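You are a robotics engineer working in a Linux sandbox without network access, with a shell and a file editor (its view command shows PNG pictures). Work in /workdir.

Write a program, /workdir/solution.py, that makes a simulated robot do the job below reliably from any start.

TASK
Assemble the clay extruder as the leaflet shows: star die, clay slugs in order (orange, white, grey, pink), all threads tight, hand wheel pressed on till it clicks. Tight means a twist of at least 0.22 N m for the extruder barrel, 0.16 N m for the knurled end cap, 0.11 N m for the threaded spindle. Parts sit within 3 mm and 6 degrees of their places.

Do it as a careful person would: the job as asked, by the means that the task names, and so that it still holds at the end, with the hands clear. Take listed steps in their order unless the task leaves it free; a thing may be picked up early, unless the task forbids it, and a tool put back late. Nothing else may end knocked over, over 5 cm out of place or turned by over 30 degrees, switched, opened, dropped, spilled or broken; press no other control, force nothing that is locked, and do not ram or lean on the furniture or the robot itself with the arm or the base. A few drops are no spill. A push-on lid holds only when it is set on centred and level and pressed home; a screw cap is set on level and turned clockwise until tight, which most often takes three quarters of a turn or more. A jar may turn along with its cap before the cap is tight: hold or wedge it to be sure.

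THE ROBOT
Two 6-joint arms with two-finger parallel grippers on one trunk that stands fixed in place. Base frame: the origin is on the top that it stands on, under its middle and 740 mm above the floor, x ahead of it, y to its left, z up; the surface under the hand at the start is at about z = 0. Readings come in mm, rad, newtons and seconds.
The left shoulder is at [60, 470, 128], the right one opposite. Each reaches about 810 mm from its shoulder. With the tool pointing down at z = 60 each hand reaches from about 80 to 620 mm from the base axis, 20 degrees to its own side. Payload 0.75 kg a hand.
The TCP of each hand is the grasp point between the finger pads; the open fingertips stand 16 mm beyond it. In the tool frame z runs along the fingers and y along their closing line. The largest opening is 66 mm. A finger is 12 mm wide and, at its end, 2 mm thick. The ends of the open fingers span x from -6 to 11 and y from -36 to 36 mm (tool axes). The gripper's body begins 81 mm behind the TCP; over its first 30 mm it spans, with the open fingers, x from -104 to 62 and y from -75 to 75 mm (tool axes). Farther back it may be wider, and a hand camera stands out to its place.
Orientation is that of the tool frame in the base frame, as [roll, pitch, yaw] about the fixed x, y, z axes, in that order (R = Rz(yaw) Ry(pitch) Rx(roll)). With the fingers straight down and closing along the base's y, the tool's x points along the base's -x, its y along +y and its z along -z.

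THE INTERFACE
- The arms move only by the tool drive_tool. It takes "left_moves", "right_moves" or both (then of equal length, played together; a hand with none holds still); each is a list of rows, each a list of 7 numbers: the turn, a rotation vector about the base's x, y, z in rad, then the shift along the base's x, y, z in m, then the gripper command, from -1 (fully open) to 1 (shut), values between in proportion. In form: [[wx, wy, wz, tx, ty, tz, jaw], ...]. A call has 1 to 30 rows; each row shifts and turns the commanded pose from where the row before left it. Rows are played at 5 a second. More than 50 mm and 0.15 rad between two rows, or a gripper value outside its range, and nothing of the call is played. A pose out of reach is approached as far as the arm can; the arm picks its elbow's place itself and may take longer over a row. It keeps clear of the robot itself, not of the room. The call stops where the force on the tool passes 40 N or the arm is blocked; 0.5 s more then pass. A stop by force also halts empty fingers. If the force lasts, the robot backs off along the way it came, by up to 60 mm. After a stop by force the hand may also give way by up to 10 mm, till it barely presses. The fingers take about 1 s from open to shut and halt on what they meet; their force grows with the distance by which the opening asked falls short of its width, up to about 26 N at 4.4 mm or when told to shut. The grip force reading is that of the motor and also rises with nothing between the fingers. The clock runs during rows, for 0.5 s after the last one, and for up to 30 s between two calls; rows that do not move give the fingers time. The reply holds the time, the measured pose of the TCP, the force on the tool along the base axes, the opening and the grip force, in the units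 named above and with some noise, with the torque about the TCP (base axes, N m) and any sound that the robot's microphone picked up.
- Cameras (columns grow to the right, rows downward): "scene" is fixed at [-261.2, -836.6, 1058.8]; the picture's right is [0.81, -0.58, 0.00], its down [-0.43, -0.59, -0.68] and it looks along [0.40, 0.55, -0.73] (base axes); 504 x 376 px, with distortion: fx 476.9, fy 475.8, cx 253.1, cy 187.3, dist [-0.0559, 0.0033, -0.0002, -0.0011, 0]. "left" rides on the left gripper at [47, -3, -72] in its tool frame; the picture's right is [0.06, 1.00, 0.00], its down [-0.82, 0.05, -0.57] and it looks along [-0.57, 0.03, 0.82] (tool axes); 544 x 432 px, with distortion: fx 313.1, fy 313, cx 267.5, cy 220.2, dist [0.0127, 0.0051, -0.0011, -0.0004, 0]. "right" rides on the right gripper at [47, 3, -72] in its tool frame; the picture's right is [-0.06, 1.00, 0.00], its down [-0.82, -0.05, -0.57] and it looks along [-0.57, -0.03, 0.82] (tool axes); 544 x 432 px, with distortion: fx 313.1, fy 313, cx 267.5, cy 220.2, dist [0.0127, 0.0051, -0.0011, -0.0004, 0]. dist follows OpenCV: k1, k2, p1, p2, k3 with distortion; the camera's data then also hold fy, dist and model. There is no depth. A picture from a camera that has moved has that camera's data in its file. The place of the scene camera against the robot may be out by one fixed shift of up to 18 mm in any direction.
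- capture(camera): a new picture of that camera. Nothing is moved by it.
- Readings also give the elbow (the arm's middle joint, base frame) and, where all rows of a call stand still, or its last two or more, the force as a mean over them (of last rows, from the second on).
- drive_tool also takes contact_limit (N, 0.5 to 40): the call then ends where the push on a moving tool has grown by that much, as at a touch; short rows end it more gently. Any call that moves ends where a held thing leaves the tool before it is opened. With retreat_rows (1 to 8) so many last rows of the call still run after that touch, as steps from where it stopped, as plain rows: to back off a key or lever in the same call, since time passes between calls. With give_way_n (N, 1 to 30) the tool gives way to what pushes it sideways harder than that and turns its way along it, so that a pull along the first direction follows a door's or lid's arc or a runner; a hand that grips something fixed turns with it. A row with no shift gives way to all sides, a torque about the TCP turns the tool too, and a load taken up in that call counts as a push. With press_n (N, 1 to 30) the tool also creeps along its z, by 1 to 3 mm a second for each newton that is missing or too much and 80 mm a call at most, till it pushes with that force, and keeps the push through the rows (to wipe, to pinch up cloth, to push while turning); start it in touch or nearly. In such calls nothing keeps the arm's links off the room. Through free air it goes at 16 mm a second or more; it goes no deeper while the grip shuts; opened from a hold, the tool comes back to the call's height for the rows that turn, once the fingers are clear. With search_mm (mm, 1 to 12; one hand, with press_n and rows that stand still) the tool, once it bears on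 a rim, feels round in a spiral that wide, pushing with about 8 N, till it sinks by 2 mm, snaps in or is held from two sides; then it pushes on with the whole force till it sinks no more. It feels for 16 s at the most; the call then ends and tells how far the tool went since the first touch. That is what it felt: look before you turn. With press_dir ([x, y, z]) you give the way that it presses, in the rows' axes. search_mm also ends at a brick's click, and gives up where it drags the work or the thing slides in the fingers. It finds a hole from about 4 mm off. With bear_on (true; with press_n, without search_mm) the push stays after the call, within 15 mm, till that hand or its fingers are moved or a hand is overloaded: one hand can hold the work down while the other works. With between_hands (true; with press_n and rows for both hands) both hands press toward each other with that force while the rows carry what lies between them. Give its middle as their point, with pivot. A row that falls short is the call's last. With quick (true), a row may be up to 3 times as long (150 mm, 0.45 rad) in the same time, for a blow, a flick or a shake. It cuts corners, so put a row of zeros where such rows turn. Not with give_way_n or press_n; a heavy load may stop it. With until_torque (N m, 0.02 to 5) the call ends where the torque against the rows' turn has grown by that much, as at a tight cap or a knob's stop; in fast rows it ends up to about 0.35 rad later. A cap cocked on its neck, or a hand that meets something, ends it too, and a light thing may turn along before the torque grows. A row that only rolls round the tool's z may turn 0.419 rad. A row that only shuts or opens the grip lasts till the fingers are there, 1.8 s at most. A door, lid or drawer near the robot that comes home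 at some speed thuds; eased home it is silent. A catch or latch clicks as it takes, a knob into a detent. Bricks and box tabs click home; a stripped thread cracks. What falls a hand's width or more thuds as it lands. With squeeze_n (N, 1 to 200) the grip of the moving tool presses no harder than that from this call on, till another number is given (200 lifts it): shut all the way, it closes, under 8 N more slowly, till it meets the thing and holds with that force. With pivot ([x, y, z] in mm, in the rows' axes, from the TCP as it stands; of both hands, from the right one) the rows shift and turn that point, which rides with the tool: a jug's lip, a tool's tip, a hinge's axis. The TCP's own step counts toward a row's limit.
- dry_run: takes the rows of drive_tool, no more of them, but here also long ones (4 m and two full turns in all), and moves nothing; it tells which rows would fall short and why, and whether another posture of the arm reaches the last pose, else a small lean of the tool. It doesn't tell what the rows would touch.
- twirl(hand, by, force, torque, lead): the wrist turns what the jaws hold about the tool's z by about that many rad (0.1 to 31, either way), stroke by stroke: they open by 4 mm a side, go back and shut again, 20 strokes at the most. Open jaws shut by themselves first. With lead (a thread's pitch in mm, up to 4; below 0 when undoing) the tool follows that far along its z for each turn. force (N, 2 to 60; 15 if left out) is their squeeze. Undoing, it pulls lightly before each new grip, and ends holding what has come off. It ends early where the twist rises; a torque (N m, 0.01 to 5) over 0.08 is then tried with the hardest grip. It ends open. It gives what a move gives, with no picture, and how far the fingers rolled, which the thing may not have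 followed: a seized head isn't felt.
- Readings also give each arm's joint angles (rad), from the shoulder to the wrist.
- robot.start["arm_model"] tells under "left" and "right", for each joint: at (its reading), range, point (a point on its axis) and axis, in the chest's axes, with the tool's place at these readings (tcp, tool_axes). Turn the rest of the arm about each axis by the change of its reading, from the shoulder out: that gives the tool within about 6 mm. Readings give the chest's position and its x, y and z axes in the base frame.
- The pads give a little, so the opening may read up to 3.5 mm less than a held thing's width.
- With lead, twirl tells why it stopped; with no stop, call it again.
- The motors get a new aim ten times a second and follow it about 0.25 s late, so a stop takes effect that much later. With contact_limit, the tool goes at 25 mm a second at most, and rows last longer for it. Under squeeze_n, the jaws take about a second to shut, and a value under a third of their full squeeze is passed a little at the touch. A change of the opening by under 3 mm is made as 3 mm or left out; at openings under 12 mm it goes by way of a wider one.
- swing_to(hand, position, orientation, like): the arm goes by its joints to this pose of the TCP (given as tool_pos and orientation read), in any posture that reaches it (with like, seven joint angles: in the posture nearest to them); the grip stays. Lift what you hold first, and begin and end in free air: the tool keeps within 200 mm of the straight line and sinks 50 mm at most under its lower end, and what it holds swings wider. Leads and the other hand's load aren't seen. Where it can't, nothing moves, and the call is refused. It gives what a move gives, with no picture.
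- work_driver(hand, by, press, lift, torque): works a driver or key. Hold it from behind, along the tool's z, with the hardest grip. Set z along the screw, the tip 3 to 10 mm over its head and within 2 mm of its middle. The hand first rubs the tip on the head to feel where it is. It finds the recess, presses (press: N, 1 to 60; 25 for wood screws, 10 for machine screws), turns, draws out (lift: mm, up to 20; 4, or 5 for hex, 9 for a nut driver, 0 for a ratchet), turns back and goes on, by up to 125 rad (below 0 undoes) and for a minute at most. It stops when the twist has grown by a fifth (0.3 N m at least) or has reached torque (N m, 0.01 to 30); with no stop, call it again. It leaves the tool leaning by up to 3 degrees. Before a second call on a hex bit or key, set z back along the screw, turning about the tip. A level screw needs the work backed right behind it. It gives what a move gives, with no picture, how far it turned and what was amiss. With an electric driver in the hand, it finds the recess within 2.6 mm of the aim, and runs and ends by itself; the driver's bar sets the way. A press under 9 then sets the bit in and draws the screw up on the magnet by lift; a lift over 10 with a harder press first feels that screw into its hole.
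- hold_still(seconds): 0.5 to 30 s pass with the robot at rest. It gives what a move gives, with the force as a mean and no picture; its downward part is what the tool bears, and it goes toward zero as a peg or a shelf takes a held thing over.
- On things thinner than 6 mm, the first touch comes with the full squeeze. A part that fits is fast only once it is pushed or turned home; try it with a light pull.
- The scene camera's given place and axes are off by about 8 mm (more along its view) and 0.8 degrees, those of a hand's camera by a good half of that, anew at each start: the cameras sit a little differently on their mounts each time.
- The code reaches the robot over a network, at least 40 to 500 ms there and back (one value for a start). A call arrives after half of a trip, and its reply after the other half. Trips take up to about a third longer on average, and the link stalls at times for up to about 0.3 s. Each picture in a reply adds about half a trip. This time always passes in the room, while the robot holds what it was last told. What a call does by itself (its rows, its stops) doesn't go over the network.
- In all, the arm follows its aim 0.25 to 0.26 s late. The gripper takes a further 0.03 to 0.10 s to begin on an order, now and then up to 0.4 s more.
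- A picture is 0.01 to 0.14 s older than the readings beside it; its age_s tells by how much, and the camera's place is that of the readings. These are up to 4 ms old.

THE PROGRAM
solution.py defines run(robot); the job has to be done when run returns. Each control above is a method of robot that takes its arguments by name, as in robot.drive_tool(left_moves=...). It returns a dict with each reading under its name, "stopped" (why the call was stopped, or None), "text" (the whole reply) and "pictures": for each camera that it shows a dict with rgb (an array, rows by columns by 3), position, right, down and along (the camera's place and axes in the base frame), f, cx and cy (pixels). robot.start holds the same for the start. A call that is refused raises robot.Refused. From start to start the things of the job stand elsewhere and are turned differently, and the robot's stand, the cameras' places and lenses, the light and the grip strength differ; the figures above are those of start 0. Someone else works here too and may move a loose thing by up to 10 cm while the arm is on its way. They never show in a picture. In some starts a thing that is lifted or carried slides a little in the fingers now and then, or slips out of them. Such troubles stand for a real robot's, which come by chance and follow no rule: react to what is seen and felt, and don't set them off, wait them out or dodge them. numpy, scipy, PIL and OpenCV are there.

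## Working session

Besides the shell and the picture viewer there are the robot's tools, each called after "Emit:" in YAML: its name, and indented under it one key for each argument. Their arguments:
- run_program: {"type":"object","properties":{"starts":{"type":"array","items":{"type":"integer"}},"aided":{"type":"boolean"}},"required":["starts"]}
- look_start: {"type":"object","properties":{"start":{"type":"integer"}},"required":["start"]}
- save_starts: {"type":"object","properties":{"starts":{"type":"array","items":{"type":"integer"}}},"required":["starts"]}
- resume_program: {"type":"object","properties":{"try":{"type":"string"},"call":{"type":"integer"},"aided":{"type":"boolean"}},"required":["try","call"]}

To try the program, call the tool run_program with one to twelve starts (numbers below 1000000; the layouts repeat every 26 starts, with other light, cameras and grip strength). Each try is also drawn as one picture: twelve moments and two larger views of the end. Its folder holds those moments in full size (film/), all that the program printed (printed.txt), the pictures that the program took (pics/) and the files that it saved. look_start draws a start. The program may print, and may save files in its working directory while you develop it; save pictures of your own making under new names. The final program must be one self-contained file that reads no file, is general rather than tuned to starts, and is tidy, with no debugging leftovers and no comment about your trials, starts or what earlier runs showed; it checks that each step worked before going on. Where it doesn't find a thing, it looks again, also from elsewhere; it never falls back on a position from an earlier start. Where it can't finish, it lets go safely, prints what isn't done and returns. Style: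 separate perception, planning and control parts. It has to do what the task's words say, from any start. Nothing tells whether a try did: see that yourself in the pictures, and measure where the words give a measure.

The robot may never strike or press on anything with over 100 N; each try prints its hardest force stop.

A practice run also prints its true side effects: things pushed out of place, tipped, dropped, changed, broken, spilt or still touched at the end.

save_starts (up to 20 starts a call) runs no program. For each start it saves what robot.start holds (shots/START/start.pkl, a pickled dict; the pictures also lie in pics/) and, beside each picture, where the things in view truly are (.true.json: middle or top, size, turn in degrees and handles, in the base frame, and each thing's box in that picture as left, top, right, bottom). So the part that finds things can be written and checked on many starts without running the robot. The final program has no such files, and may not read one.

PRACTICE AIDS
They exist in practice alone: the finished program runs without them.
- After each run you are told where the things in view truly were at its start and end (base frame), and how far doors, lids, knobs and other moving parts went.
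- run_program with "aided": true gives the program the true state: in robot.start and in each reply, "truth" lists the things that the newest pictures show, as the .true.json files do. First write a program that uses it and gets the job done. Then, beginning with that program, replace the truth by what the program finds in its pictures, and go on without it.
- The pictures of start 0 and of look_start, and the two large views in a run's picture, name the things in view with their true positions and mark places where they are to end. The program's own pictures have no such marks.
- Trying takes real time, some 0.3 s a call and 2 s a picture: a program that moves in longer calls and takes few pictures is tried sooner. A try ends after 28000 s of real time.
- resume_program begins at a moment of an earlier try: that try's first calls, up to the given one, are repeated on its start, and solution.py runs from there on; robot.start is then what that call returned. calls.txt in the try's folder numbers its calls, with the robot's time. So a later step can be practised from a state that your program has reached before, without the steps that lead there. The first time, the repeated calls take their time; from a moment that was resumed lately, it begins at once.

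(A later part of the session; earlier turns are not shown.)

```bash
cd /workdir/dev; cat src/90_assembly.py
```

```text
# ======================================================================================
# Control: the steps of the leaflet
# ======================================================================================

STROKE = 2.5  # the wrist rolls from minus this to this for each stroke on a thread
TRIES = 8


class Assembly(Handling):
    grey_below = 0.03  # a pale slug that is darker than this in the hand is the grey one

    def place_stand(self):
        """Slides the stand to where the fitting arm gets upright over it, after clearing its way."""
        scene = self.scene
        for _ in range(16):
            start = scene.poses["stand"][:3, 3]
            if can_build(scene, self.fitter.kin, start):
                scene.reserved = np.array([[*start[:2], 95]])
                return
            goal, in_way = plan_slide(scene, self.fitter.kin)
            L('slide', start, goal, in_way)  #DEV
            scene.reserved = np.c_[np.linspace(start, goal, 8)[:, :2], np.full(8, 95)]
            if in_way:
                self.relay(in_way[0])
            else:
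                self.push_stand(goal)
        raise Trouble("the stand could not be brought within reach")

    def push_stand(self, goal):
        scene = self.scene
        kin, tool, way = plan_push(scene, self.kins, goal)
        arm = self.arm_of(kin)
        arm.set_jaw(0)
        self.travel(arm, shifted(tool, HOVER * UP))
        seen = self.close_look(arm, "stand", scene.poses["stand"])
        if seen is None:
            return
        tool = shifted(tool, (seen - scene.poses["stand"])[:3, 3])
        scene.move("stand", seen)
        arm.glide(shifted(tool, 22 * UP))
        arm.settle(shifted(tool, 12 * UP), within=2.0)
        arm.glide(tool)
        end, start, way = shifted(tool, way + POCKET_PLAY * unit(way)), arm.tool[:3, 3], unit(way)
        for _ in range(int(np.linalg.norm(end[:3, 3] - start) / 20) + 2):
            left = (end - arm.tool)[:3, 3] @ way
            if left < 10:
                break
            step = shifted(end, -max(0.0, left - 30) * way + (arm.tool - end)[2, 3] * UP)
            arm.glide(step, pace=8.0, press_n=4, press_dir=[0, 0, -1])
            L('  push', left, rd(arm), np.degrees(arm.tool[:2, 2]))  #DEV
        gone = (arm.tool[:3, 3] - start) @ way
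        arm.still(10, press_n=1, press_dir=way.tolist())
        L('  eased', rd(arm), np.degrees(arm.tool[:2, 2]))  #DEV
        scene.move("stand", shifted(seen, max(0.0, gone - POCKET_PLAY) * way))
        over = shifted(pose(arm.tool[:3, 3], tool[:3, :3]), 50 * UP)
        for _ in range(2):
            arm.glide(over)
            L('  out', rd(arm), np.degrees(arm.tool[:2, 2]))  #DEV
        self.look_near("stand")
        self.just_found = None

    def offer(self, name, height):
        """Fetches a part and holds it at some height over the top of its base."""
        arm, base = self.fitter, PARTS[name].base
        spins = yaw_of(self.scene.poses["stand"]) + (30 + 60 * np.arange(6)) * DEG if name == "holder" else SPINS
        for _ in range(4):
            self.fetch(name)
            place = self.aim(arm, base, [rot_z(spin) for spin in spins])
            if name == "white slug":
                self.make_sure_of_white()
            if arm.load == name and held_squarely(name, arm.held):
                return self.lower(arm, place, height)
            L('SLID', name)  #DEV
            self.set_down(arm)
        raise Trouble(f"the {name} keeps sliding in the fingers")

    def make_sure_of_white(self):
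        """Swaps the names of the pale slugs if the one that was taken for white proves grey in the open light."""
        arm, scene = self.fitter, self.scene
        shade = shade_in_hand(arm.carried, arm.look())
        L('  shade %.2f' % shade)  #DEV
        if shade < self.grey_below and "grey slug" in scene.poses:
            self.grey_below = shade - 0.03
            scene.poses["white slug"], arm.load = scene.remove("grey slug"), "grey slug"

    def come_down(self, point, opening, turn=0.0):
        """Brings the fingertips down to a point of the extruder's axis."""
        arm = self.fitter
        tool = pose(point, pointing_down(arm.kin.bearing(point)[0] + turn)) @ pose([-PAD_X * (not opening), 0, -FINGERTIP])
        arm.set_jaw(opening)
        self.travel(arm, shifted(tool, 45 * UP))
        arm.glide(shifted(tool, 12 * UP))
        arm.settle(tool, within=0.8)

    def height_over_seat(self, name):
        return self.fitter.carried[2, 3] - self.scene.seat(name)[2, 3]

    def gauge(self, name):
        """Measures in a picture how far a part of the extruder stands above its seat."""
        scene, view = self.scene, self.fitter.look()
        T, support = fit_mounted(scene, name, view, (1.5, 1.5, 2.5, 0, 0, 0))
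        L('  gauge', name, (T - scene.seat(name))[:3, 3], 'was %.1f' % scene.assembled[name], '%.2f' % support, tr(self, name))  #DEV
        show(view, [(SHAPES[name], T)], 'gauge_' + name)  #DEV
        if support > 0.2:
            scene.mount(name, T[2, 3] - scene.seat(name)[2, 3])
        return scene.assembled[name]

    def seat_holder(self):
        """Lowers the holder's hexagon into the stand, turning it on the rim until it drops."""
        arm = self.fitter
        self.offer("holder", 2)
        arm.press(4)
        for _ in range(32):
            L('  holder', self.height_over_seat('holder'), rd(arm))  #DEV
            if self.height_over_seat("holder") < 13:
                break
            arm.turn(0.039, 0.02, rest=2, press_n=4)
        else:
            raise Trouble("the holder does not go into the stand")
        self.release(arm, 40)
        self.scene.mount("holder")
        arm.still(2)
        if self.gauge("holder") > 2.5:
            raise Trouble("the holder has stuck above its seat")
        self.scene.mount("holder")

    def peek(self, name):
        """Looks down a part's tube and tells whether the part lies at its seat."""
        arm, scene = self.fitter, self.scene
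        self.travel(arm, plan_peek(scene, arm.kin, scene.top(PARTS[name].base), self.spheres(arm)))
        view = arm.look()
        L('  peek', name, tr(self, name))  #DEV
        show(view, [(SHAPES[name], scene.seat(name))], 'peek_' + name)  #DEV
        above = height_in_tube(scene, name, view)
        return above is not None and -11 < above < 8

    def pull_out(self, name):
        """Closes the fingers over a tube's mouth and lifts out a part that has caught there; tells whether one has."""
        arm = self.fitter
        self.come_down(self.scene.top(PARTS[name].base) + 2.5 * UP, opening_for(name), (90, 0, 45)[self.surveys % 3] * DEG)
        arm.grip(0, squeeze_n=PARTS[name].squeeze)
        L('NUDGE', name, arm.opening, tr(self, name))  #DEV
        if arm.opening > PARTS[name].width - 8:
            self.scene.poses[name] = arm.tool @ hold_from_above(name, 0.0)
            self.lift(arm, name, hold_from_above(name, 0.0))
            return True
        caught = arm.opening > 5
        arm.grip(opening_for(name))
        arm.rise(25)
        return caught

    def put_in_mouth(self, name):
        """Holds a part in the mouth of its tube. The die and the piston are eased past the chamfer, on which they would tip."""
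        arm = self.fitter
        self.offer(name, -2.5 if name in SLUGS else 1)
        if name == "piston":
            arm.glide(shifted(arm.tool, (FINGERTIP + 2.5 - arm.held[2, 3]) * UP), pace=2.0, rest=1)
            L('  piston in by', (self.scene.top("barrel") - arm.carried[:3, 3]), rd(arm))  #DEV
        if name == "star die":
            arm.press(2)
            L('  die in by', (self.scene.top("holder") - arm.carried[:3, 3])[2], rd(arm))  #DEV
            if arm.carried[2, 3] > self.scene.top("holder")[2] - 1.5:
                raise Trouble("the star die does not go into the holder")

    def drop_in(self, name):
        """Lets the die, a slug or the piston slide down into its tube; one that was lost may be in there already."""
        scene, offered, tube = self.scene, name in self.scene.poses, PARTS[name].base
        if offered:
            self.put_in_mouth(name)
            self.release(self.fitter, 25)
            scene.remove(name)
        if self.peek(name):
            return scene.mount(name)
        if self.pull_out(name):
            raise Trouble(f"the {name} has caught in the mouth of the {tube}")
        if self.peek(name):
            return scene.mount(name)
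        if offered:
            self.look_for([name], self.survey())
        if name in scene.poses or not offered:
            raise Trouble(f"the {name} is not in the {tube}")
        print(f"The {name} went into the {tube}, but is not seen to lie flat at its seat.")
        scene.mount(name)

    def start_thread(self, name):
        """Sets a threaded part on the start of its thread."""
        arm, thread = self.fitter, THREADS[name]
        self.offer(name, 2)
        arm.press(4)
        L('  rests', self.height_over_seat(name), rd(arm))  #DEV
        if self.height_over_seat(name) > thread.travel + 2.2:
            raise Trouble(f"the {name} does not reach its thread")
        above = min(thread.travel, max(0.0, self.height_over_seat(name) + 1.5))
        if name == "spindle":  # it would tip before its thread has caught
            above -= (STROKE - arm.joints[5]) * thread.pitch / (2 * np.pi)
            arm.turn(STROKE - arm.joints[5], 0.14)
        self.release(arm, 0)
        self.scene.mount(name, above)

    def take_thread(self, name):
        """Winds the open hand back and closes it on the extruder's axis; tells how far the part has yet to go."""
        arm, scene = self.fitter, self.scene
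        arm.grip(opening_for(name))
        arm.roll(-STROKE)
        above = self.gauge(name)
        axes = turn_onto(arm.tool[:3, 2], -UP) @ arm.tool[:3, :3]
        arm.settle(pose(shifted(scene.poses[name], (FINGERTIP + PARTS[name].tips) * UP)[:3, 3], axes), within=0.8)
        arm.grip(0, squeeze_n=15)
        if arm.opening < PARTS[name].width - 5:
            scene.remove(name)
            raise Trouble(f"the {name} is not on the {PARTS[name].base}")
        return above

    def tighten(self, name, friction):
        """Twists a seated part with the hardest grip until it is firm or the fingers slip; tells the twist that it took."""
        arm, twists, most = self.fitter, [], 0.0
        arm.grip(0, squeeze_n=200)
        while len(twists) < 24 and most < THREADS[name].firm:
            arm.roll(arm.joints[5] + 0.035, rest=2)
            twists.append(arm.twist - friction)
            most = max(most, np.median([0, 0, *twists][-3:]))
        L('  twists', np.array(twists), 'friction %.2f most %.2f' % (friction, most), tr(self, name))  #DEV
        return most

    def run_down(self, name):
        """Turns a part down its thread, stroke by stroke, until it is tight; False if it only spins at its seat."""
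        arm, scene, thread = self.fitter, self.scene, THREADS[name]
        frictions, stiff, idle = [], False, 0
        for _ in range(14):
            above = self.take_thread(name)
            if stiff and above > 2.5:
                raise Trouble(f"the {name} jams {above:.0f} mm above its seat")
            if stiff and self.tighten(name, np.median(frictions or 0.07)) > 1.05 * thread.tight:
                return True
            start = arm.joints[5]
            stiff = arm.roll(STROKE, 0.3, until_torque=0.09)
            L('  stroke', arm.joints[5] - start, stiff, rd(arm))  #DEV
            scene.mount(name, max(0.0, above - (arm.joints[5] - start) * thread.pitch / (2 * np.pi)))
            frictions += [] if stiff else [arm.twist]
            idle += above < 2 and not stiff
            if idle == 3:
                return False
        raise Trouble(f"the {name} does not get tight")

    def turn_over(self, name):
        """Takes off a part whose thread does not catch. Only one of the barrel's like ends does: it is the other."""
        arm, scene = self.fitter, self.scene
        if PARTS[name].either_way_up:
            scene.poses[name], scene.ends_known[name] = upended(name, scene.poses[name]), -UP
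        L('TURN OVER', name, tr(self, name))  #DEV
        arm.grip(0, squeeze_n=PARTS[name].squeeze)
        self.lift(arm, name, inverse(arm.tool) @ scene.poses[name])
        self.set_down(arm)

    def screw_in(self, name):
        """Screws a part tight. One that was lost may have fallen into its place."""
        arm, scene = self.fitter, self.scene
        if name not in scene.poses:
            scene.mount(name, THREADS[name].travel / 2)
        for _ in range(3):
            if name in scene.assembled:
                self.come_down(scene.poses[name][:3, 3] + (PARTS[name].tips + 3) * UP, opening_for(name))
            else:
                self.start_thread(name)
            if self.run_down(name):
                scene.mount(name)
                arm.grip(opening_for(name))
                return arm.glide(backed_off(arm.tool, 45))
            self.turn_over(name)
        raise Trouble(f"the thread of the {name} does not catch")

    def press_level(self, force):
        """Presses straight down and takes out the lean that the load gives the hand."""
        arm = self.fitter
        level = pose(arm.tool[:3, 3], turn_onto(arm.tool[:3, 2], -UP) @ arm.tool[:3, :3])
        arm.play(np.linspace(0, arm.posture(level) - arm.joints, 3)[1:], 5, press_n=force, press_dir=[0, 0, -1])
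        L('  press', force, arm.tool[2, 3] - FINGERTIP - self.scene.top('wheel')[2], rd(arm), arm.reply.get('heard'))  #DEV

    def snap_on_wheel(self):
        """Sets the wheel on the spindle and presses on its hub until it clicks. One that was lost may sit there."""
        arm, scene = self.fitter, self.scene
        if "wheel" in scene.poses and "wheel" not in scene.assembled:
            self.offer("wheel", 2)
            arm.press(3)
            if self.height_over_seat("wheel") > 6:
                raise Trouble("the wheel does not go over the spindle's end")
            self.release(arm, 45)
        scene.mount("wheel")
        self.come_down(scene.top("wheel") + 4 * UP, 0)
        arm.press(3, most=9)
        L('  on hub', arm.tool[2, 3] - FINGERTIP - scene.top('wheel')[2], rd(arm), tr(self, 'wheel'))  #DEV
        if arm.tool[2, 3] - FINGERTIP < scene.top("wheel")[2] - 4:
            scene.remove("wheel")
            raise Trouble("the wheel is not on the spindle")
        for force in range(9, 31, 3):
            self.press_level(force)
            clicked = any(word in str(arm.reply.get("heard")) for word in ("snap", "click"))
            if clicked:
                break
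        for easing in (*range(force - 5, 2, -5), 1):
            self.press_level(easing)
        arm.glide(shifted(arm.tool, 45 * UP))
        if not clicked:
            raise Trouble("the wheel did not click")

    def steps(self):
        """What is to be done, in order: the words for it and the means."""
        yield "find the parts", self.get_bearings
        yield "bring the stand within reach", self.place_stand
        yield "seat the die holder", self.seat_holder
        for name in list(PARTS)[1:-1]:
            if name in THREADS:
                yield f"screw the {name} tight", partial(self.screw_in, name)
            else:
                yield f"put the {name} in", partial(self.drop_in, name)
        yield "press the hand wheel on", self.snap_on_wheel

    def recover(self):
        """Frees the hands and looks where the loose things are now."""
        self.let_go()
        if "board" in self.scene.poses:
            views = self.survey()
            keep_views(self, views, 'recover')  #DEV
            self.look_for(self.scene.loose(), views)

    def attempt(self, words, step, failures):
        """Does a step, and tries it again after trouble; tells whether it was done."""
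        for number in range(TRIES):
            try:
                if number:
                    self.recover()
                step()
                return True
            except failures as trouble:
                print(f"Trouble with '{words}': {trouble}")
                L('TROUBLE', words, trouble, traceback.format_exc() if not isinstance(trouble, Trouble) else '')  #DEV
        return False


def run(robot):
    robot = Spy(robot)  #DEV
    job, failures = Assembly(robot), (Trouble, robot.Refused)
    job = dev_job(job)  #DEV
    steps = list(job.steps())
    steps = steps[job.done:]  #DEV
    while steps and job.attempt(*steps[0], failures):
        dev_done(job, steps[0][0])  #DEV
        del steps[0]
    for attitudes in (ATTITUDES, ATTITUDES[2:]):
        try:
            job.let_go(attitudes)
            break
        except failures as trouble:
            print(f"Trouble with taking the hands clear: {trouble}")
    dev_end(job)  #DEV
    print("Not done: " + "; ".join(words for words, _ in steps) if steps else "The extruder is assembled.")
```

```bash
cd /workdir/dev; cat src/30_things.py src/50_find.py src/55_measure.py
```

```text
# ======================================================================================
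# Models: the things (each stands on its own z = 0, with its axis along z)
# ======================================================================================

BOARD = np.array([330.0, 880.0, 9.0])
SLUGS = ("orange slug", "white slug", "grey slug", "pink slug")
SHAPES = {
    "board": [box((-165, 165), (-440, 440), (0, 9))],
    "leaflet": [Solid([(x, y, z) for x, z in ((0, 0), (195, 0), (195, 265)) for y in (-210, 210)])],
    "block": [box((-40, 40), (-40, 40), (0, 45), rims=[ring(5.3, 45)])],
    "stand": [box((-69.3, 69.3), (-59, 59), (0, 10)),
              Solid(np.vstack([ring(32, 10), ring(32, 44)]), rims=[ring(23.7, 44, 6) @ rot_z(30 * DEG)])],
    "holder": [turned([(22, 16.8), (22, 34), (21.2, 35)], rims=[(19, 35)])],
    **dict.fromkeys(("star die", "square die"), [turned([(16, 0), (17, 1), (17, 8), (16, 9)], rims=[(16, 0), (16, 9)])]),
    "barrel": [turned([(16.55, 0), (17.1, 2.5), (17.1, 92.5), (16.55, 95)], rims=[(15.3, 0), (15.3, 95)],
                      bands=[(17.1, 10.7), (17.1, 84.3)])],
    **dict.fromkeys(SLUGS, [turned([(12.45, 0), (14.2, 4), (14.7, 8), (14.2, 12), (12.45, 16)])]),
    "piston": [turned([(13.6, 0), (14, 1.3), (14, 16.7), (13, 18)])],
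    "cap": [turned([(22.3, 0), (22.3, 21.5), (21.3, 23)], rims=[(6.6, 23)])],
    "spindle": [turned([(3.5, 0), (4.8, 2), (4.8, 82)]), turned([(13, 82), (14, 83), (14, 95), (13, 96)], rims=[(13, 96)]),
                turned([(4.7, 96), (4.7, 107), (3.8, 108)], rims=[(3.8, 108)])],
    "wheel": [turned([(27, 0), (27, 13.2), (22, 17), (5, 19)])],
}
BARREL_MOUTHS = [cylinder(15.3, 0, 1)], [cylinder(15.3, 94, 95)]
BALANCE = {"barrel": 47.5, "spindle": 71.0}  # where the long parts have their centres of mass


def height_of(name):
    return max(solid.high[2] for solid in SHAPES[name])


def upended(name, T):
    """The pose of a thing in the same place with its ends swapped."""
    return T @ pose([0, 0, height_of(name)], rot_y(np.pi))


@dataclass(frozen=True)
class Part:
    """Where a part goes and how it is handled."""
    base: str  # what it goes in or on
    seat: float  # how high its foot ends over the stand's
    width: float  # between the pads
    height: float
    tips: float  # how high the fingertips stay when it is taken from above
    squeeze: float
    side_holds: tuple  # heights on its axis at which it can be taken from the side
    either_way_up: bool = False


@dataclass(frozen=True)
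class Thread:
    travel: float  # from where the part first rests to its seat
    pitch: float
    tight: float  # the twist that it must take, in N m
    firm: float  # a twist that it takes only at the very end of its thread


# In the leaflet's order.
PARTS = {
    "holder": Part("stand", 28, 44, 35, 21, 20, (25,)),
    "star die": Part("holder", 45, 34, 9, 4.5, 15, (4.5, 6.5), True),
    "barrel": Part("holder", 54, 34, 95, 70, 26, (60, 50, 70), True),
    **{name: Part("barrel", 54 + 16 * i, 27, 16, 4.5, 4, (8.5,), True) for i, name in enumerate(SLUGS)},
    "piston": Part("barrel", 118, 28, 18, 10.5, 15, (9,)),
    "cap": Part("barrel", 139, 44.5, 23, 7, 20, (12,)),
    "spindle": Part("cap", 137, 28, 108, 80, 26, (89, 62, 50, 36)),
    "wheel": Part("spindle", 233, 54, 19, 3, 26, (8,)),
}
THREADS = {"barrel": Thread(6.5, 2, 0.22, 0.36), "cap": Thread(6, 2, 0.16, 0.34), "spindle": Thread(20, 5, 0.11, 0.22)}
SHAFT = 9.6  # the width of the spindle below its collar
BLOCK_FLOOR = 5.0  # how high the spindle's foot stands in the block


# ======================================================================================
# Perception: colours
# ======================================================================================

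TINTS = {"stand": "green", "block": "pine", "holder": "blue", "cap": "blue", "star die": "gold", "orange slug": "orange",
         "pink slug": "pink", "wheel": "dark", "square die": "dark", "piston": "dark", "white slug": "pale",
         "grey slug": "pale", "barrel": "steel", "spindle": "steel"}  # the easiest to find come first
PALE_SLUGS = ("white slug", "grey slug")
MAP_STEP = 2.5
MAP_RANGE = (30, 700), (-560, 520)


def ramp(x, low, high):
    return np.clip((x - low) / (high - low), 0, 1)


def against_wood(view):
    """Redness, blueness and lightness of each pixel, as logarithms against the wood about it."""
    if view.colours is None:
        r, g, b = cv2.split(np.log(view.smooth + 6))
        red, blue = r - g, b - g
        warm = (red > 0.08) & (blue < -0.15) & (view.open_area > 0)
        if warm.any():
            red, blue = red - np.median(red[warm]), blue - np.median(blue[warm])
        wood = (np.hypot(red, blue) < 0.06) * view.open_area.astype(np.float32) + 1e-4
        total, count = (cv2.GaussianBlur(cv2.resize(a, None, fx=1 / 8, fy=1 / 8, interpolation=cv2.INTER_AREA), (0, 0), 6)
                        for a in (g * wood, wood))
        view.colours = cv2.merge([red, blue, g - cv2.resize(total / count, g.shape[::-1])])
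    return view.colours


def share_of(tint, colours):
    """How much some colours have of a tint, from 0 to 1."""
    red, blue, light = np.moveaxis(colours, -1, 0)
    cool, green = blue - red, ramp(-red - blue, 0.08, 0.18) * ramp(-red, 0.26, 0.36)
    neutral = ramp(cool, 0.85, 0.7) * (1 - green)
    plain = neutral * ramp(cool, 0.25, 0.42) * ramp(red, -0.04, -0.13)
    return {
        "green": lambda: green,
        "blue": lambda: ramp(cool, 0.7, 0.95) * (1 - green),
        "pink": lambda: ramp(red + blue, 0.17, 0.28) * ramp(blue, 0.2, 0.3) * ramp(cool, 0.7, 0.6),
        "orange": lambda: ramp(red + 0.4 * blue, 0.05, 0.14) * ramp(blue, 0.25, 0.17),
        "gold": lambda: np.maximum(ramp(blue, -0.1, -0.25),
                                   0.7 * ramp(light, 0.2, 0.35) * ramp(red, -0.08, -0.15) * ramp(red + blue, 0.12, 0.02)),
        "dark": lambda: plain * ramp(light, 0.03, -0.12),
        "pale": lambda: plain * ramp(light, -0.08, 0.06),
        "steel": lambda: neutral * ramp(cool, 0.1, 0.35),
        "pine": lambda: ramp(light, 0.15, 0.35) * ramp(np.abs(blue), 0.2, 0.1),
        "shade": lambda: ramp(light, -0.2, -0.5),
        "any": lambda: ramp(np.hypot(red, blue), 0.08, 0.2),
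        "odd": lambda: np.maximum(ramp(np.hypot(red, blue), 0.12, 0.25) * ramp(light, 0.1, -0.05),
                                  ramp(np.hypot(red, blue), 0.3, 0.4)),
    }[tint]()


def looks(name, T, eye_height=np.inf):
    """The shape and the tint by which a thing is known. From above, an upright barrel mirrors the table, but for its mouth."""
    if name == "barrel" and on_end(T) and eye_height > 150:
        return BARREL_MOUTHS[int(T[2, 2] > 0)], "shade"
    return SHAPES[name], TINTS[name]


def silhouette(shape, T, view):
    mask = np.zeros(view.open_area.shape, np.uint8)
    for solid in shape:
        corners = apply(T, solid.corners)
        if ((corners - view.eye) @ view.camera[:3, 2]).min() < 15:
            corners = np.vstack([corners, apply(T, solid.edges[:, :3])])
            corners = corners[(corners - view.eye) @ view.camera[:3, 2] > 15]
        if len(corners) > 2:
            cv2.fillConvexPoly(mask, cv2.convexHull(np.round(view.project(corners, distorted=False)).astype(np.int32)), 1)
    return mask


def unexplained(scene, view, ignore=()):
    """The pixels that show neither the robot nor any of the things that have been found."""
    covered = sum(silhouette(shape, T, view) for shape, T in scene.bodies(ignore))
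    return view.open_area * (cv2.dilate(covered, np.ones((5, 5))) == 0)


def tint_contrast(name, T, views):
    """How much more of its tint there is within a thing's outline than in a band about it.

    Glare makes any top pale, so burnt-out pixels count only for the pale slugs, whose flanks must have no colour.
    """
    shape, own = looks(name, T, min((view.eye[2] for view in views), default=np.inf))
    areas = [np.zeros((0, 4))], [np.zeros((0, 4))]
    for view in views:
        mask = silhouette(shape, T, view)
        for pixels, area in zip(areas, (cv2.erode(mask, np.ones((3, 3))), cv2.dilate(mask, np.ones((15, 15))) - mask)):
            area = (area & view.open_area) > 0
            pixels.append(np.c_[against_wood(view)[area], view.smooth[area, 1]])

    def contrast(tint):
        means = []
        for pixels in map(np.vstack, areas):
            weights = np.maximum(ramp(pixels[:, 3], 245, 225), 1.0 if tint == "pale" else 0.04)
            means.append(weights @ share_of(tint, pixels[:, :3]) / max(weights.sum(), 1))
        return means[0] - 0.7 * means[1]
    return contrast(own) - (own == "pale") * max(0.0, contrast("pink"), contrast("orange"))


def exposures(views):
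    """How bright each picture is against the others (as a logarithm), from the wood that they share."""
    grid = ground_grid((100, 520), (-440, 440), 8.0, BOARD[2]).reshape(-1, 3)
    logs = np.full((len(views), len(grid)), np.nan)
    for row, view in zip(logs, views):
        uv = view.project(grid)
        green, off_wood = sample(view.smooth, uv)[:, 1], np.hypot(*sample(against_wood(view), uv).T[:2])
        good = view.shows(uv) & (green < 240) & (off_wood < 0.15) & (np.linalg.norm(grid - view.eye, axis=1) < 450)
        row[good] = np.log(green[good] + 6)
    each, rows = np.eye(len(views)), [np.r_[np.ones(len(views)), 0]]
    for i, j in itertools.combinations(range(len(views)), 2):
        steps = (logs[i] - logs[j])[np.isfinite(logs[i] - logs[j])]
        if len(steps) > 30:
            rows.append(np.sqrt(len(steps)) * np.r_[each[i] - each[j], np.median(steps)])
    return dict(zip(views, np.linalg.lstsq(np.array(rows)[:, :-1], np.array(rows)[:, -1], rcond=None)[0]))


def slug_top(T):
    return apply(T, 8 * UP) + np.vstack([ring(radius, 8, 12) for radius in (3, 6)])


def lightness(T, exposure):
    """How light a slug's upper side is, against the wood about it and in itself."""
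    clear, burnt = [], []
    for view in best_views(list(exposure), "white slug", T, 8):
        uv = view.project(slug_top(T))
        if view.shows(uv).all():
            green = np.median(sample(view.smooth, uv)[:, 1])
            value = np.median(sample(against_wood(view), uv)[:, 2]) + 2 * (np.log(green + 6) - exposure[view])
            (clear if green < 246 else burnt).append(value)
    return np.median(clear) if clear else max(burnt, default=0.0) + 0.3


def tint_from_above(views, masks, tint, z):
    """A map of the table with a tint's mean over all views at one height, and the views' weight."""
    grid = ground_grid(*MAP_RANGE, MAP_STEP, z)
    total, weights = np.zeros((2, *grid.shape[:2]), np.float32)
    for view, mask in zip(views, masks):
        uv = view.project(grid).astype(np.float32)
        weight = cv2.remap(mask, uv, None, cv2.INTER_NEAREST) * ramp(np.linalg.norm(grid - view.eye, axis=-1), 600, 250)
        seen = weight > 0
        total[seen] += weight[seen] * share_of(tint, cv2.remap(against_wood(view), uv, None, cv2.INTER_LINEAR)[seen])
        weights += weight
    return grid, total / (weights + 0.05), weights


# ======================================================================================
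# Perception: finding the things
# ======================================================================================


def about_middle(name, middle, R):
    return pose(middle, R) @ pose([0, 0, -height_of(name) / 2])


def resting(name, point, R, level):
    """The pose of a thing that is turned by R and touches a level, with its middle over a point."""
    T = about_middle(name, [*point[:2], 0], R)
    lowest = min(apply(T, solid.corners)[:, 2].min() for solid in SHAPES[name])
    return shifted(T, (level - min(lowest, T[2, 3])) * UP)


def lying(yaw, name=None):
    return rot_z(yaw * DEG) @ rot_y((83.5 if name == "spindle" else 90) * DEG)


def laid(scene, name, T):
    """How a long part comes to rest on the board, the table or both, where a pose has it lie."""
    along, slopes = np.linspace(0, height_of(name), 55), np.linspace(-0.4, 0.4, 81)
    floors = np.array([scene.level(apply(T, at * UP), name) + max(
        solid.high[0] for solid in SHAPES[name] if solid.low[2] <= at <= solid.high[2]) for at in along])
    heights = (floors - slopes[:, None] * (along - BALANCE[name])).max(1)
    R = turn_onto(T[:3, 2], unit(T[:3, 2] * [1, 1, 0]) + slopes[heights.argmin()] * UP) @ T[:3, :3]
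    return pose([*apply(T, BALANCE[name] * UP)[:2], heights.min()], R) @ pose(-BALANCE[name] * UP)


def outlines_from_above(name):
    """Sets of orientations in which a thing may rest and looks alike from above, each with the height to look at."""
    if name == "barrel":
        return [([lying(yaw) for yaw in range(0, 180, 6)], 26), ([np.eye(3)], 102)]
    if name == "spindle":
        return [([lying(yaw, name) for yaw in range(0, 360, 5)], 18)]
    turns = [rot_z(yaw * DEG) for yaw in range(0, {"stand": 180, "block": 90}.get(name, 1), 10)]
    return [(turns, {"block": 50, "holder": 36, "star die": 14, "square die": 16}.get(name, 23))]


def footprint(name, R):
    """A filter that answers to a thing's outline from above, with nothing like it about."""
    outlines = [apply(about_middle(name, [0, 0, 0], R), solid.corners)[:, :2] / MAP_STEP for solid in SHAPES[name]]
    half = int(max(np.abs(o).max() for o in outlines)) + 7
    mask = np.zeros((2 * half + 1,) * 2, np.uint8)
    for outline in outlines:
        cv2.fillConvexPoly(mask, cv2.convexHull(np.round(outline[:, ::-1] + half).astype(np.int32)), 1)
    band = cv2.dilate(mask, np.ones((11, 11))) - cv2.dilate(mask, np.ones((3, 3)))
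    return (mask / mask.sum() - band / band.sum()).astype(np.float32)


def within_reach(points):
    """Which points of the table lie where a hand can get to."""
    x, y = points[..., 0], np.abs(points[..., 1])
    return (np.hypot(x - 60, y - 470) < 720) & (np.hypot(x, y) > 85) & (x < 645) & (y < 525) & ((x > 180) | (y < 345))


def guesses(scene, name, map_of, tint=None, lower=0):
    """Rough poses where the maps of the table show a thing's outline, in its own tint or another."""
    for turns, height in outlines_from_above(name):
        grid, votes, _ = map_of(tint or looks(name, pose(R=turns[0]))[1], height - lower)
        answers = np.array([cv2.filter2D(votes, -1, footprint(name, R)) for R in turns])
        best = answers.max(0) * within_reach(grid)
        peaks = np.argwhere((best == cv2.dilate(best, np.ones((13, 13)))) & (best > max(0.12, 0.35 * best.max())))
        for row, col in sorted(peaks, key=lambda p: -best[tuple(p)])[:6]:
            point = grid[row, col].astype(float)
            yield resting(name, point, turns[answers[:, row, col].argmax()], scene.level(point, name))
    if name == "spindle" and "block" in scene.poses:
        yield pose(apply(scene.poses["block"], BLOCK_FLOOR * UP))


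def attitudes(scene, name, T, slack):
    """The ways in which a thing may rest near a guess: a pose, how far off it may be, and how likely it is."""
    middle, width = apply(T, [0, 0, height_of(name) / 2]), 2 * max(solid.high[0] for solid in SHAPES[name])
    level = scene.level(middle, name)
    if name not in PARTS:
        yield T, (slack, slack, 0.5, 0, 0, 1.3 * slack * (name != "square die")), 1.0
    elif name in BALANCE and on_end(T):
        yield T, (slack, slack, 0.5, 0, 0, 0), 1.0
    elif name in BALANCE:
        yield laid(scene, name, T), (2.2 * slack, slack, 0.7, 0, 0.7, 4), 1.0
        yield T, (2.2 * slack, slack, 0.6 * slack, 0, 0.8 * slack, 4), 0.8
        if "stand" in scene.poses and scene.inside("stand", middle) > -40:
            yield shifted(T, 9 * UP), (2.2 * slack, slack, 0.8 * slack, 0, slack, 4), 0.8
    else:
        yield resting(name, middle, np.eye(3), level), (slack, slack, 0.5, 0, 0, 0), 1.0
        for under in ("board", "stand"):
            if under in scene.poses and abs(scene.inside(under, middle)) < width / 2 + 3:
                low = scene.poses[under][2, 3]
                other = low if level > low + 3 else low + SHAPES[under][0].high[2]
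                yield resting(name, middle, np.eye(3), other), (slack, slack, 0.5, 0, 0, 0), 1.0
                for slope in (20, 31, 42):
                    R = turn_onto(np.array([1.0, 0, 0]), scene.way_off(under, middle)) @ rot_y(slope * DEG)
                    yield resting(name, middle, R, low), (slack, slack, 0.7, 1.5, 5, 0), 0.96
        for yaw in range(0, 180, 30) if name in (*SLUGS, "piston", "cap", "holder") else ():
            yield resting(name, middle, lying(yaw), level), (slack, slack, 1, 0, 0, 15), 0.85 if name in SLUGS else 0.7


def best_views(views, name, T, count=5):
    """The views that show most of a thing from nearest by."""
    points = apply(T, np.vstack([solid.corners for solid in SHAPES[name]]))

    def merit(view):
        return view.shows(view.project(points)).mean() / np.linalg.norm(points.mean(0) - view.eye)
    return sorted((v for v in views if merit(v) > 0), key=merit, reverse=True)[:count]


def refine(scene, name, guess, views, slack, known=False):
    """Fits a thing that rests within slack mm of a guess, whose tilt may be known: its pose and how well it fits."""
    middle = apply(guess, [0, 0, height_of(name) / 2])
    views, fits = best_views(views, name, guess), []
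    others = [(SHAPES[n], T) for n, T in scene.poses.items()
              if n not in (name, "board") and np.linalg.norm(T[:2, 3] - middle[:2]) < 130]
    ways = list(attitudes(scene, name, guess, slack))
    if known:
        ways = [(guess, (*ways[0][1][:3], 0, 0, 4), 1.0)] + [(T, spread, 0.8 * likely) for T, spread, likely in ways]
    for T, spread, likely in ways:
        about = pose(apply(T, [0, 0, height_of(name) / 2]), rot_z(math.atan2(T[1, 2], T[0, 2])))
        T, support = fit_shape(SHAPES[name], T, views, spread, others, about, TINTS[name])
        fits.append((support * likely, len(fits), T))
    support, _, T = max(fits)
    return T, support * float(ramp(tint_contrast(name, T, views), 0.0, 0.45))


def find_board(specks, views):
    """The board's pose, roughly from the heights of the table's specks, then from its edges."""
    high = specks[:, 2] > BOARD[2] / 2
    centres = ground_grid((250, 450), (-150, 150), 4.0, 0.0).reshape(-1, 3).astype(float)
    wrong = (np.all(np.abs(specks[:, :2] - centres[:, None, :2]) < BOARD[:2] / 2, axis=2) != high).sum(1)
    return fit_shape(SHAPES["board"], pose(centres[wrong <= wrong.min() + 2].mean(0)), views, (10, 16, 0, 0, 0, 2))[0]


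def find_leaflet(views):
    """The leaflet's pose, from the wide pale face behind the board; None if it isn't seen."""
    grid, votes, _ = tint_from_above(views, [view.open_area for view in views], "pale", 3.0)
    width, depth = int(420 / MAP_STEP), int(25 / MAP_STEP)
    step = np.full((2 * depth + 1, width + 2 * depth + 1), -1.0, np.float32)
    step[depth:, depth:-depth] = 1
    answer = cv2.filter2D(votes, -1, step / (width * depth))
    row, col = np.unravel_index(answer.argmax(), answer.shape)
    if answer[row, col] < 0.2:
        return None
    return fit_shape(SHAPES["leaflet"], pose([*grid[row, col, :2], 0]), views, (6, 10, 0, 0, 0, 3))[0]


def find_group(scene, views, names, also_on=(), least=0.33):
    """Finds things of one tint, the best fits first, where nothing else is known to be."""
    masks = [unexplained(scene, view, also_on) for view in views]
    map_of = cache(partial(tint_from_above, views, masks))
    for way in (None, 0), (None, 13), ("any", 0):  # in glare, only the flanks may show the tint
        fits = [(name, *refine(scene, name, T, views, 5))
                for name in names if name not in scene.poses for T in guesses(scene, name, map_of, *way)]
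        scene.fits = getattr(scene, 'fits', []) + fits  #DEV
        for name, T, quality in sorted(fits, key=lambda fit: -fit[2]):
            middle = apply(T, [0, 0, height_of(name) / 2])
            ruled_out = any(n == name and np.linalg.norm(middle - place) < 15 for n, place in scene.ruled_out)
            if quality > least and name not in scene.poses and not ruled_out and scene.gaps(np.r_[middle, 0][None])[0] > 3:
                scene.poses[name] = T
                scene.quality[name] = quality  #DEV
        least = max(least, 0.4)


def find_things(scene, views, names):
    """Looks for these things in the views and enters those that it finds in the scene."""
    if "stand" in names and scene.assembled:
        bare = Scene()
        bare.poses["board"] = scene.poses["board"]
        find_group(bare, views, ["stand"])
        scene.move("stand", bare.poses.get("stand", scene.poses["stand"]))
        names = [name for name in names if name != "stand"]
    for name in set(names) & set(scene.poses):
        scene.remove(name)
    for _, group in itertools.groupby((n for n in TINTS if n in names), key=lambda n: (TINTS[n], n == "spindle")):
        find_group(scene, views, list(group))
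    for name in names:
        if name in PARTS and name not in scene.poses and name != "spindle":  # the stand's label looks like the spindle
            find_group(scene, views, [name], also_on=["stand"], least=0.45)
    for name, axis in scene.ends_known.items():
        if name in names and name in scene.poses and axis @ scene.poses[name][:3, 2] < 0:
            scene.poses[name] = upended(name, scene.poses[name])
    if set(PALE_SLUGS) <= set(names):  # they can be told apart only side by side
        found = [scene.poses.pop(name) for name in PALE_SLUGS if name in scene.poses]
        if len(found) == 2:
            scene.lights = [lightness(T, exposures(views)) / 3 for T in found]  #DEV
            scene.poses.update(zip(PALE_SLUGS, sorted(found, key=partial(lightness, exposure=exposures(views)), reverse=True)))


def find_clutter(scene, views):
    """Points on whatever else stands on the table."""
    grid, votes, weights = tint_from_above(views, [unexplained(scene, view) for view in views], "odd", 30.0)
    solid = cv2.morphologyEx(((votes > 0.75) & (weights > 0.5)).astype(np.uint8), cv2.MORPH_OPEN, np.ones((7, 7)))
    points = grid[::4, ::4][solid[::4, ::4] > 0].astype(float)
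    points = np.array([p for p in points if scene.gaps(np.r_[p, 0][None])[0] > 15]).reshape(-1, 3)
    return np.vstack([points + [0, 0, rise] for rise in (-15, 10, 35)])


# ======================================================================================
# Perception: measuring from close by
# ======================================================================================


def turn_to_corners(T, views):
    """The holder's pose with its x axis on a corner of the hexagon, whose tips shine beside the tube."""
    shine = np.zeros(60)
    for view in views:
        points = apply(T, ring(22.6, 16, 360))
        uv = view.project(points)
        facing = (unit(view.eye - points) * unit(points - apply(T, [0, 0, 16]))).sum(1) > 0.05
        white = sample(view.smooth, uv).min(1)
        peaks = (white - np.maximum(np.roll(white, 12), np.roll(white, -12))) * facing * view.shows(uv)
        shine += np.maximum(peaks, 0).reshape(6, 60).sum(0)
    shine = sum(np.roll(shine, k) * (5 - abs(k)) for k in range(-4, 5))
    L('  shine', shine.max(), np.median(shine), shine.argmax())  #DEV
    return T @ pose(R=rot_z(shine.argmax() * DEG))


def fit_mounted(scene, name, view, spread, others=()):
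    """Fits the stand, the block or a part of the extruder about its known pose."""
    others = [*others, *((SHAPES[n], scene.poses[n]) for n in ("stand", *scene.assembled) if n != name)]
    return fit_shape(SHAPES[name], scene.poses[name], [view], spread, others)


def height_in_tube(scene, name, view):
    """How far above its seat a part lies in its tube, by the size of the dark gap about it; None if it isn't seen.

    A slug's own face is in shade, but the wall next to it mirrors its colour.
    """
    logs, radius = np.log(view.smooth.max(2) + 10), SHAPES[name][0].high[0]
    offsets = np.array(list(itertools.product(*[np.arange(-3, 3.1, 0.5)] * 2, np.arange(-24, 20.1))))
    faces = apply(scene.seat(name), height_of(name) * UP) + offsets[:, None]
    lit, gap = (sample(logs, view.project(faces + ring(radius + step, 0, 24)))
                for step in ((0.1, -1.4) if name in SLUGS else (-2.0, -0.3)))
    clarity = np.tanh(1.5 * (lit - gap)).mean(1)
    L('  in tube', name, offsets[clarity.argmax()], '%.2f' % clarity.max())  #DEV
    return offsets[clarity.argmax(), 2] if clarity.max() > 0.55 else None


def shade_in_hand(T, view):
    """How light a held slug is against the table, as a logarithm."""
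    return float(np.median(sample(against_wood(view), view.project(slug_top(T)))[:, 2]))


def fit_held(name, held, view):
    """A held part's pose in the tool frame and how well it fits; it may have slid since it was last seen."""
    pads = view.tool @ pose([PAD_X, 0, 8])
    near, far = (fit_shape(SHAPES[name], view.tool @ held, [view], spread, about=pads)
                 for spread in ((2, 0.5, 1, 2, 2, 2), (4, 0.5, 5, 2, 10, 2)))
    L('    fits %.2f %.2f' % (near[1], far[1]), P(inverse(view.tool) @ far[0]))  #DEV
    T, support = far if far[1] > near[1] + 0.08 else near
    return inverse(view.tool) @ T, support
```

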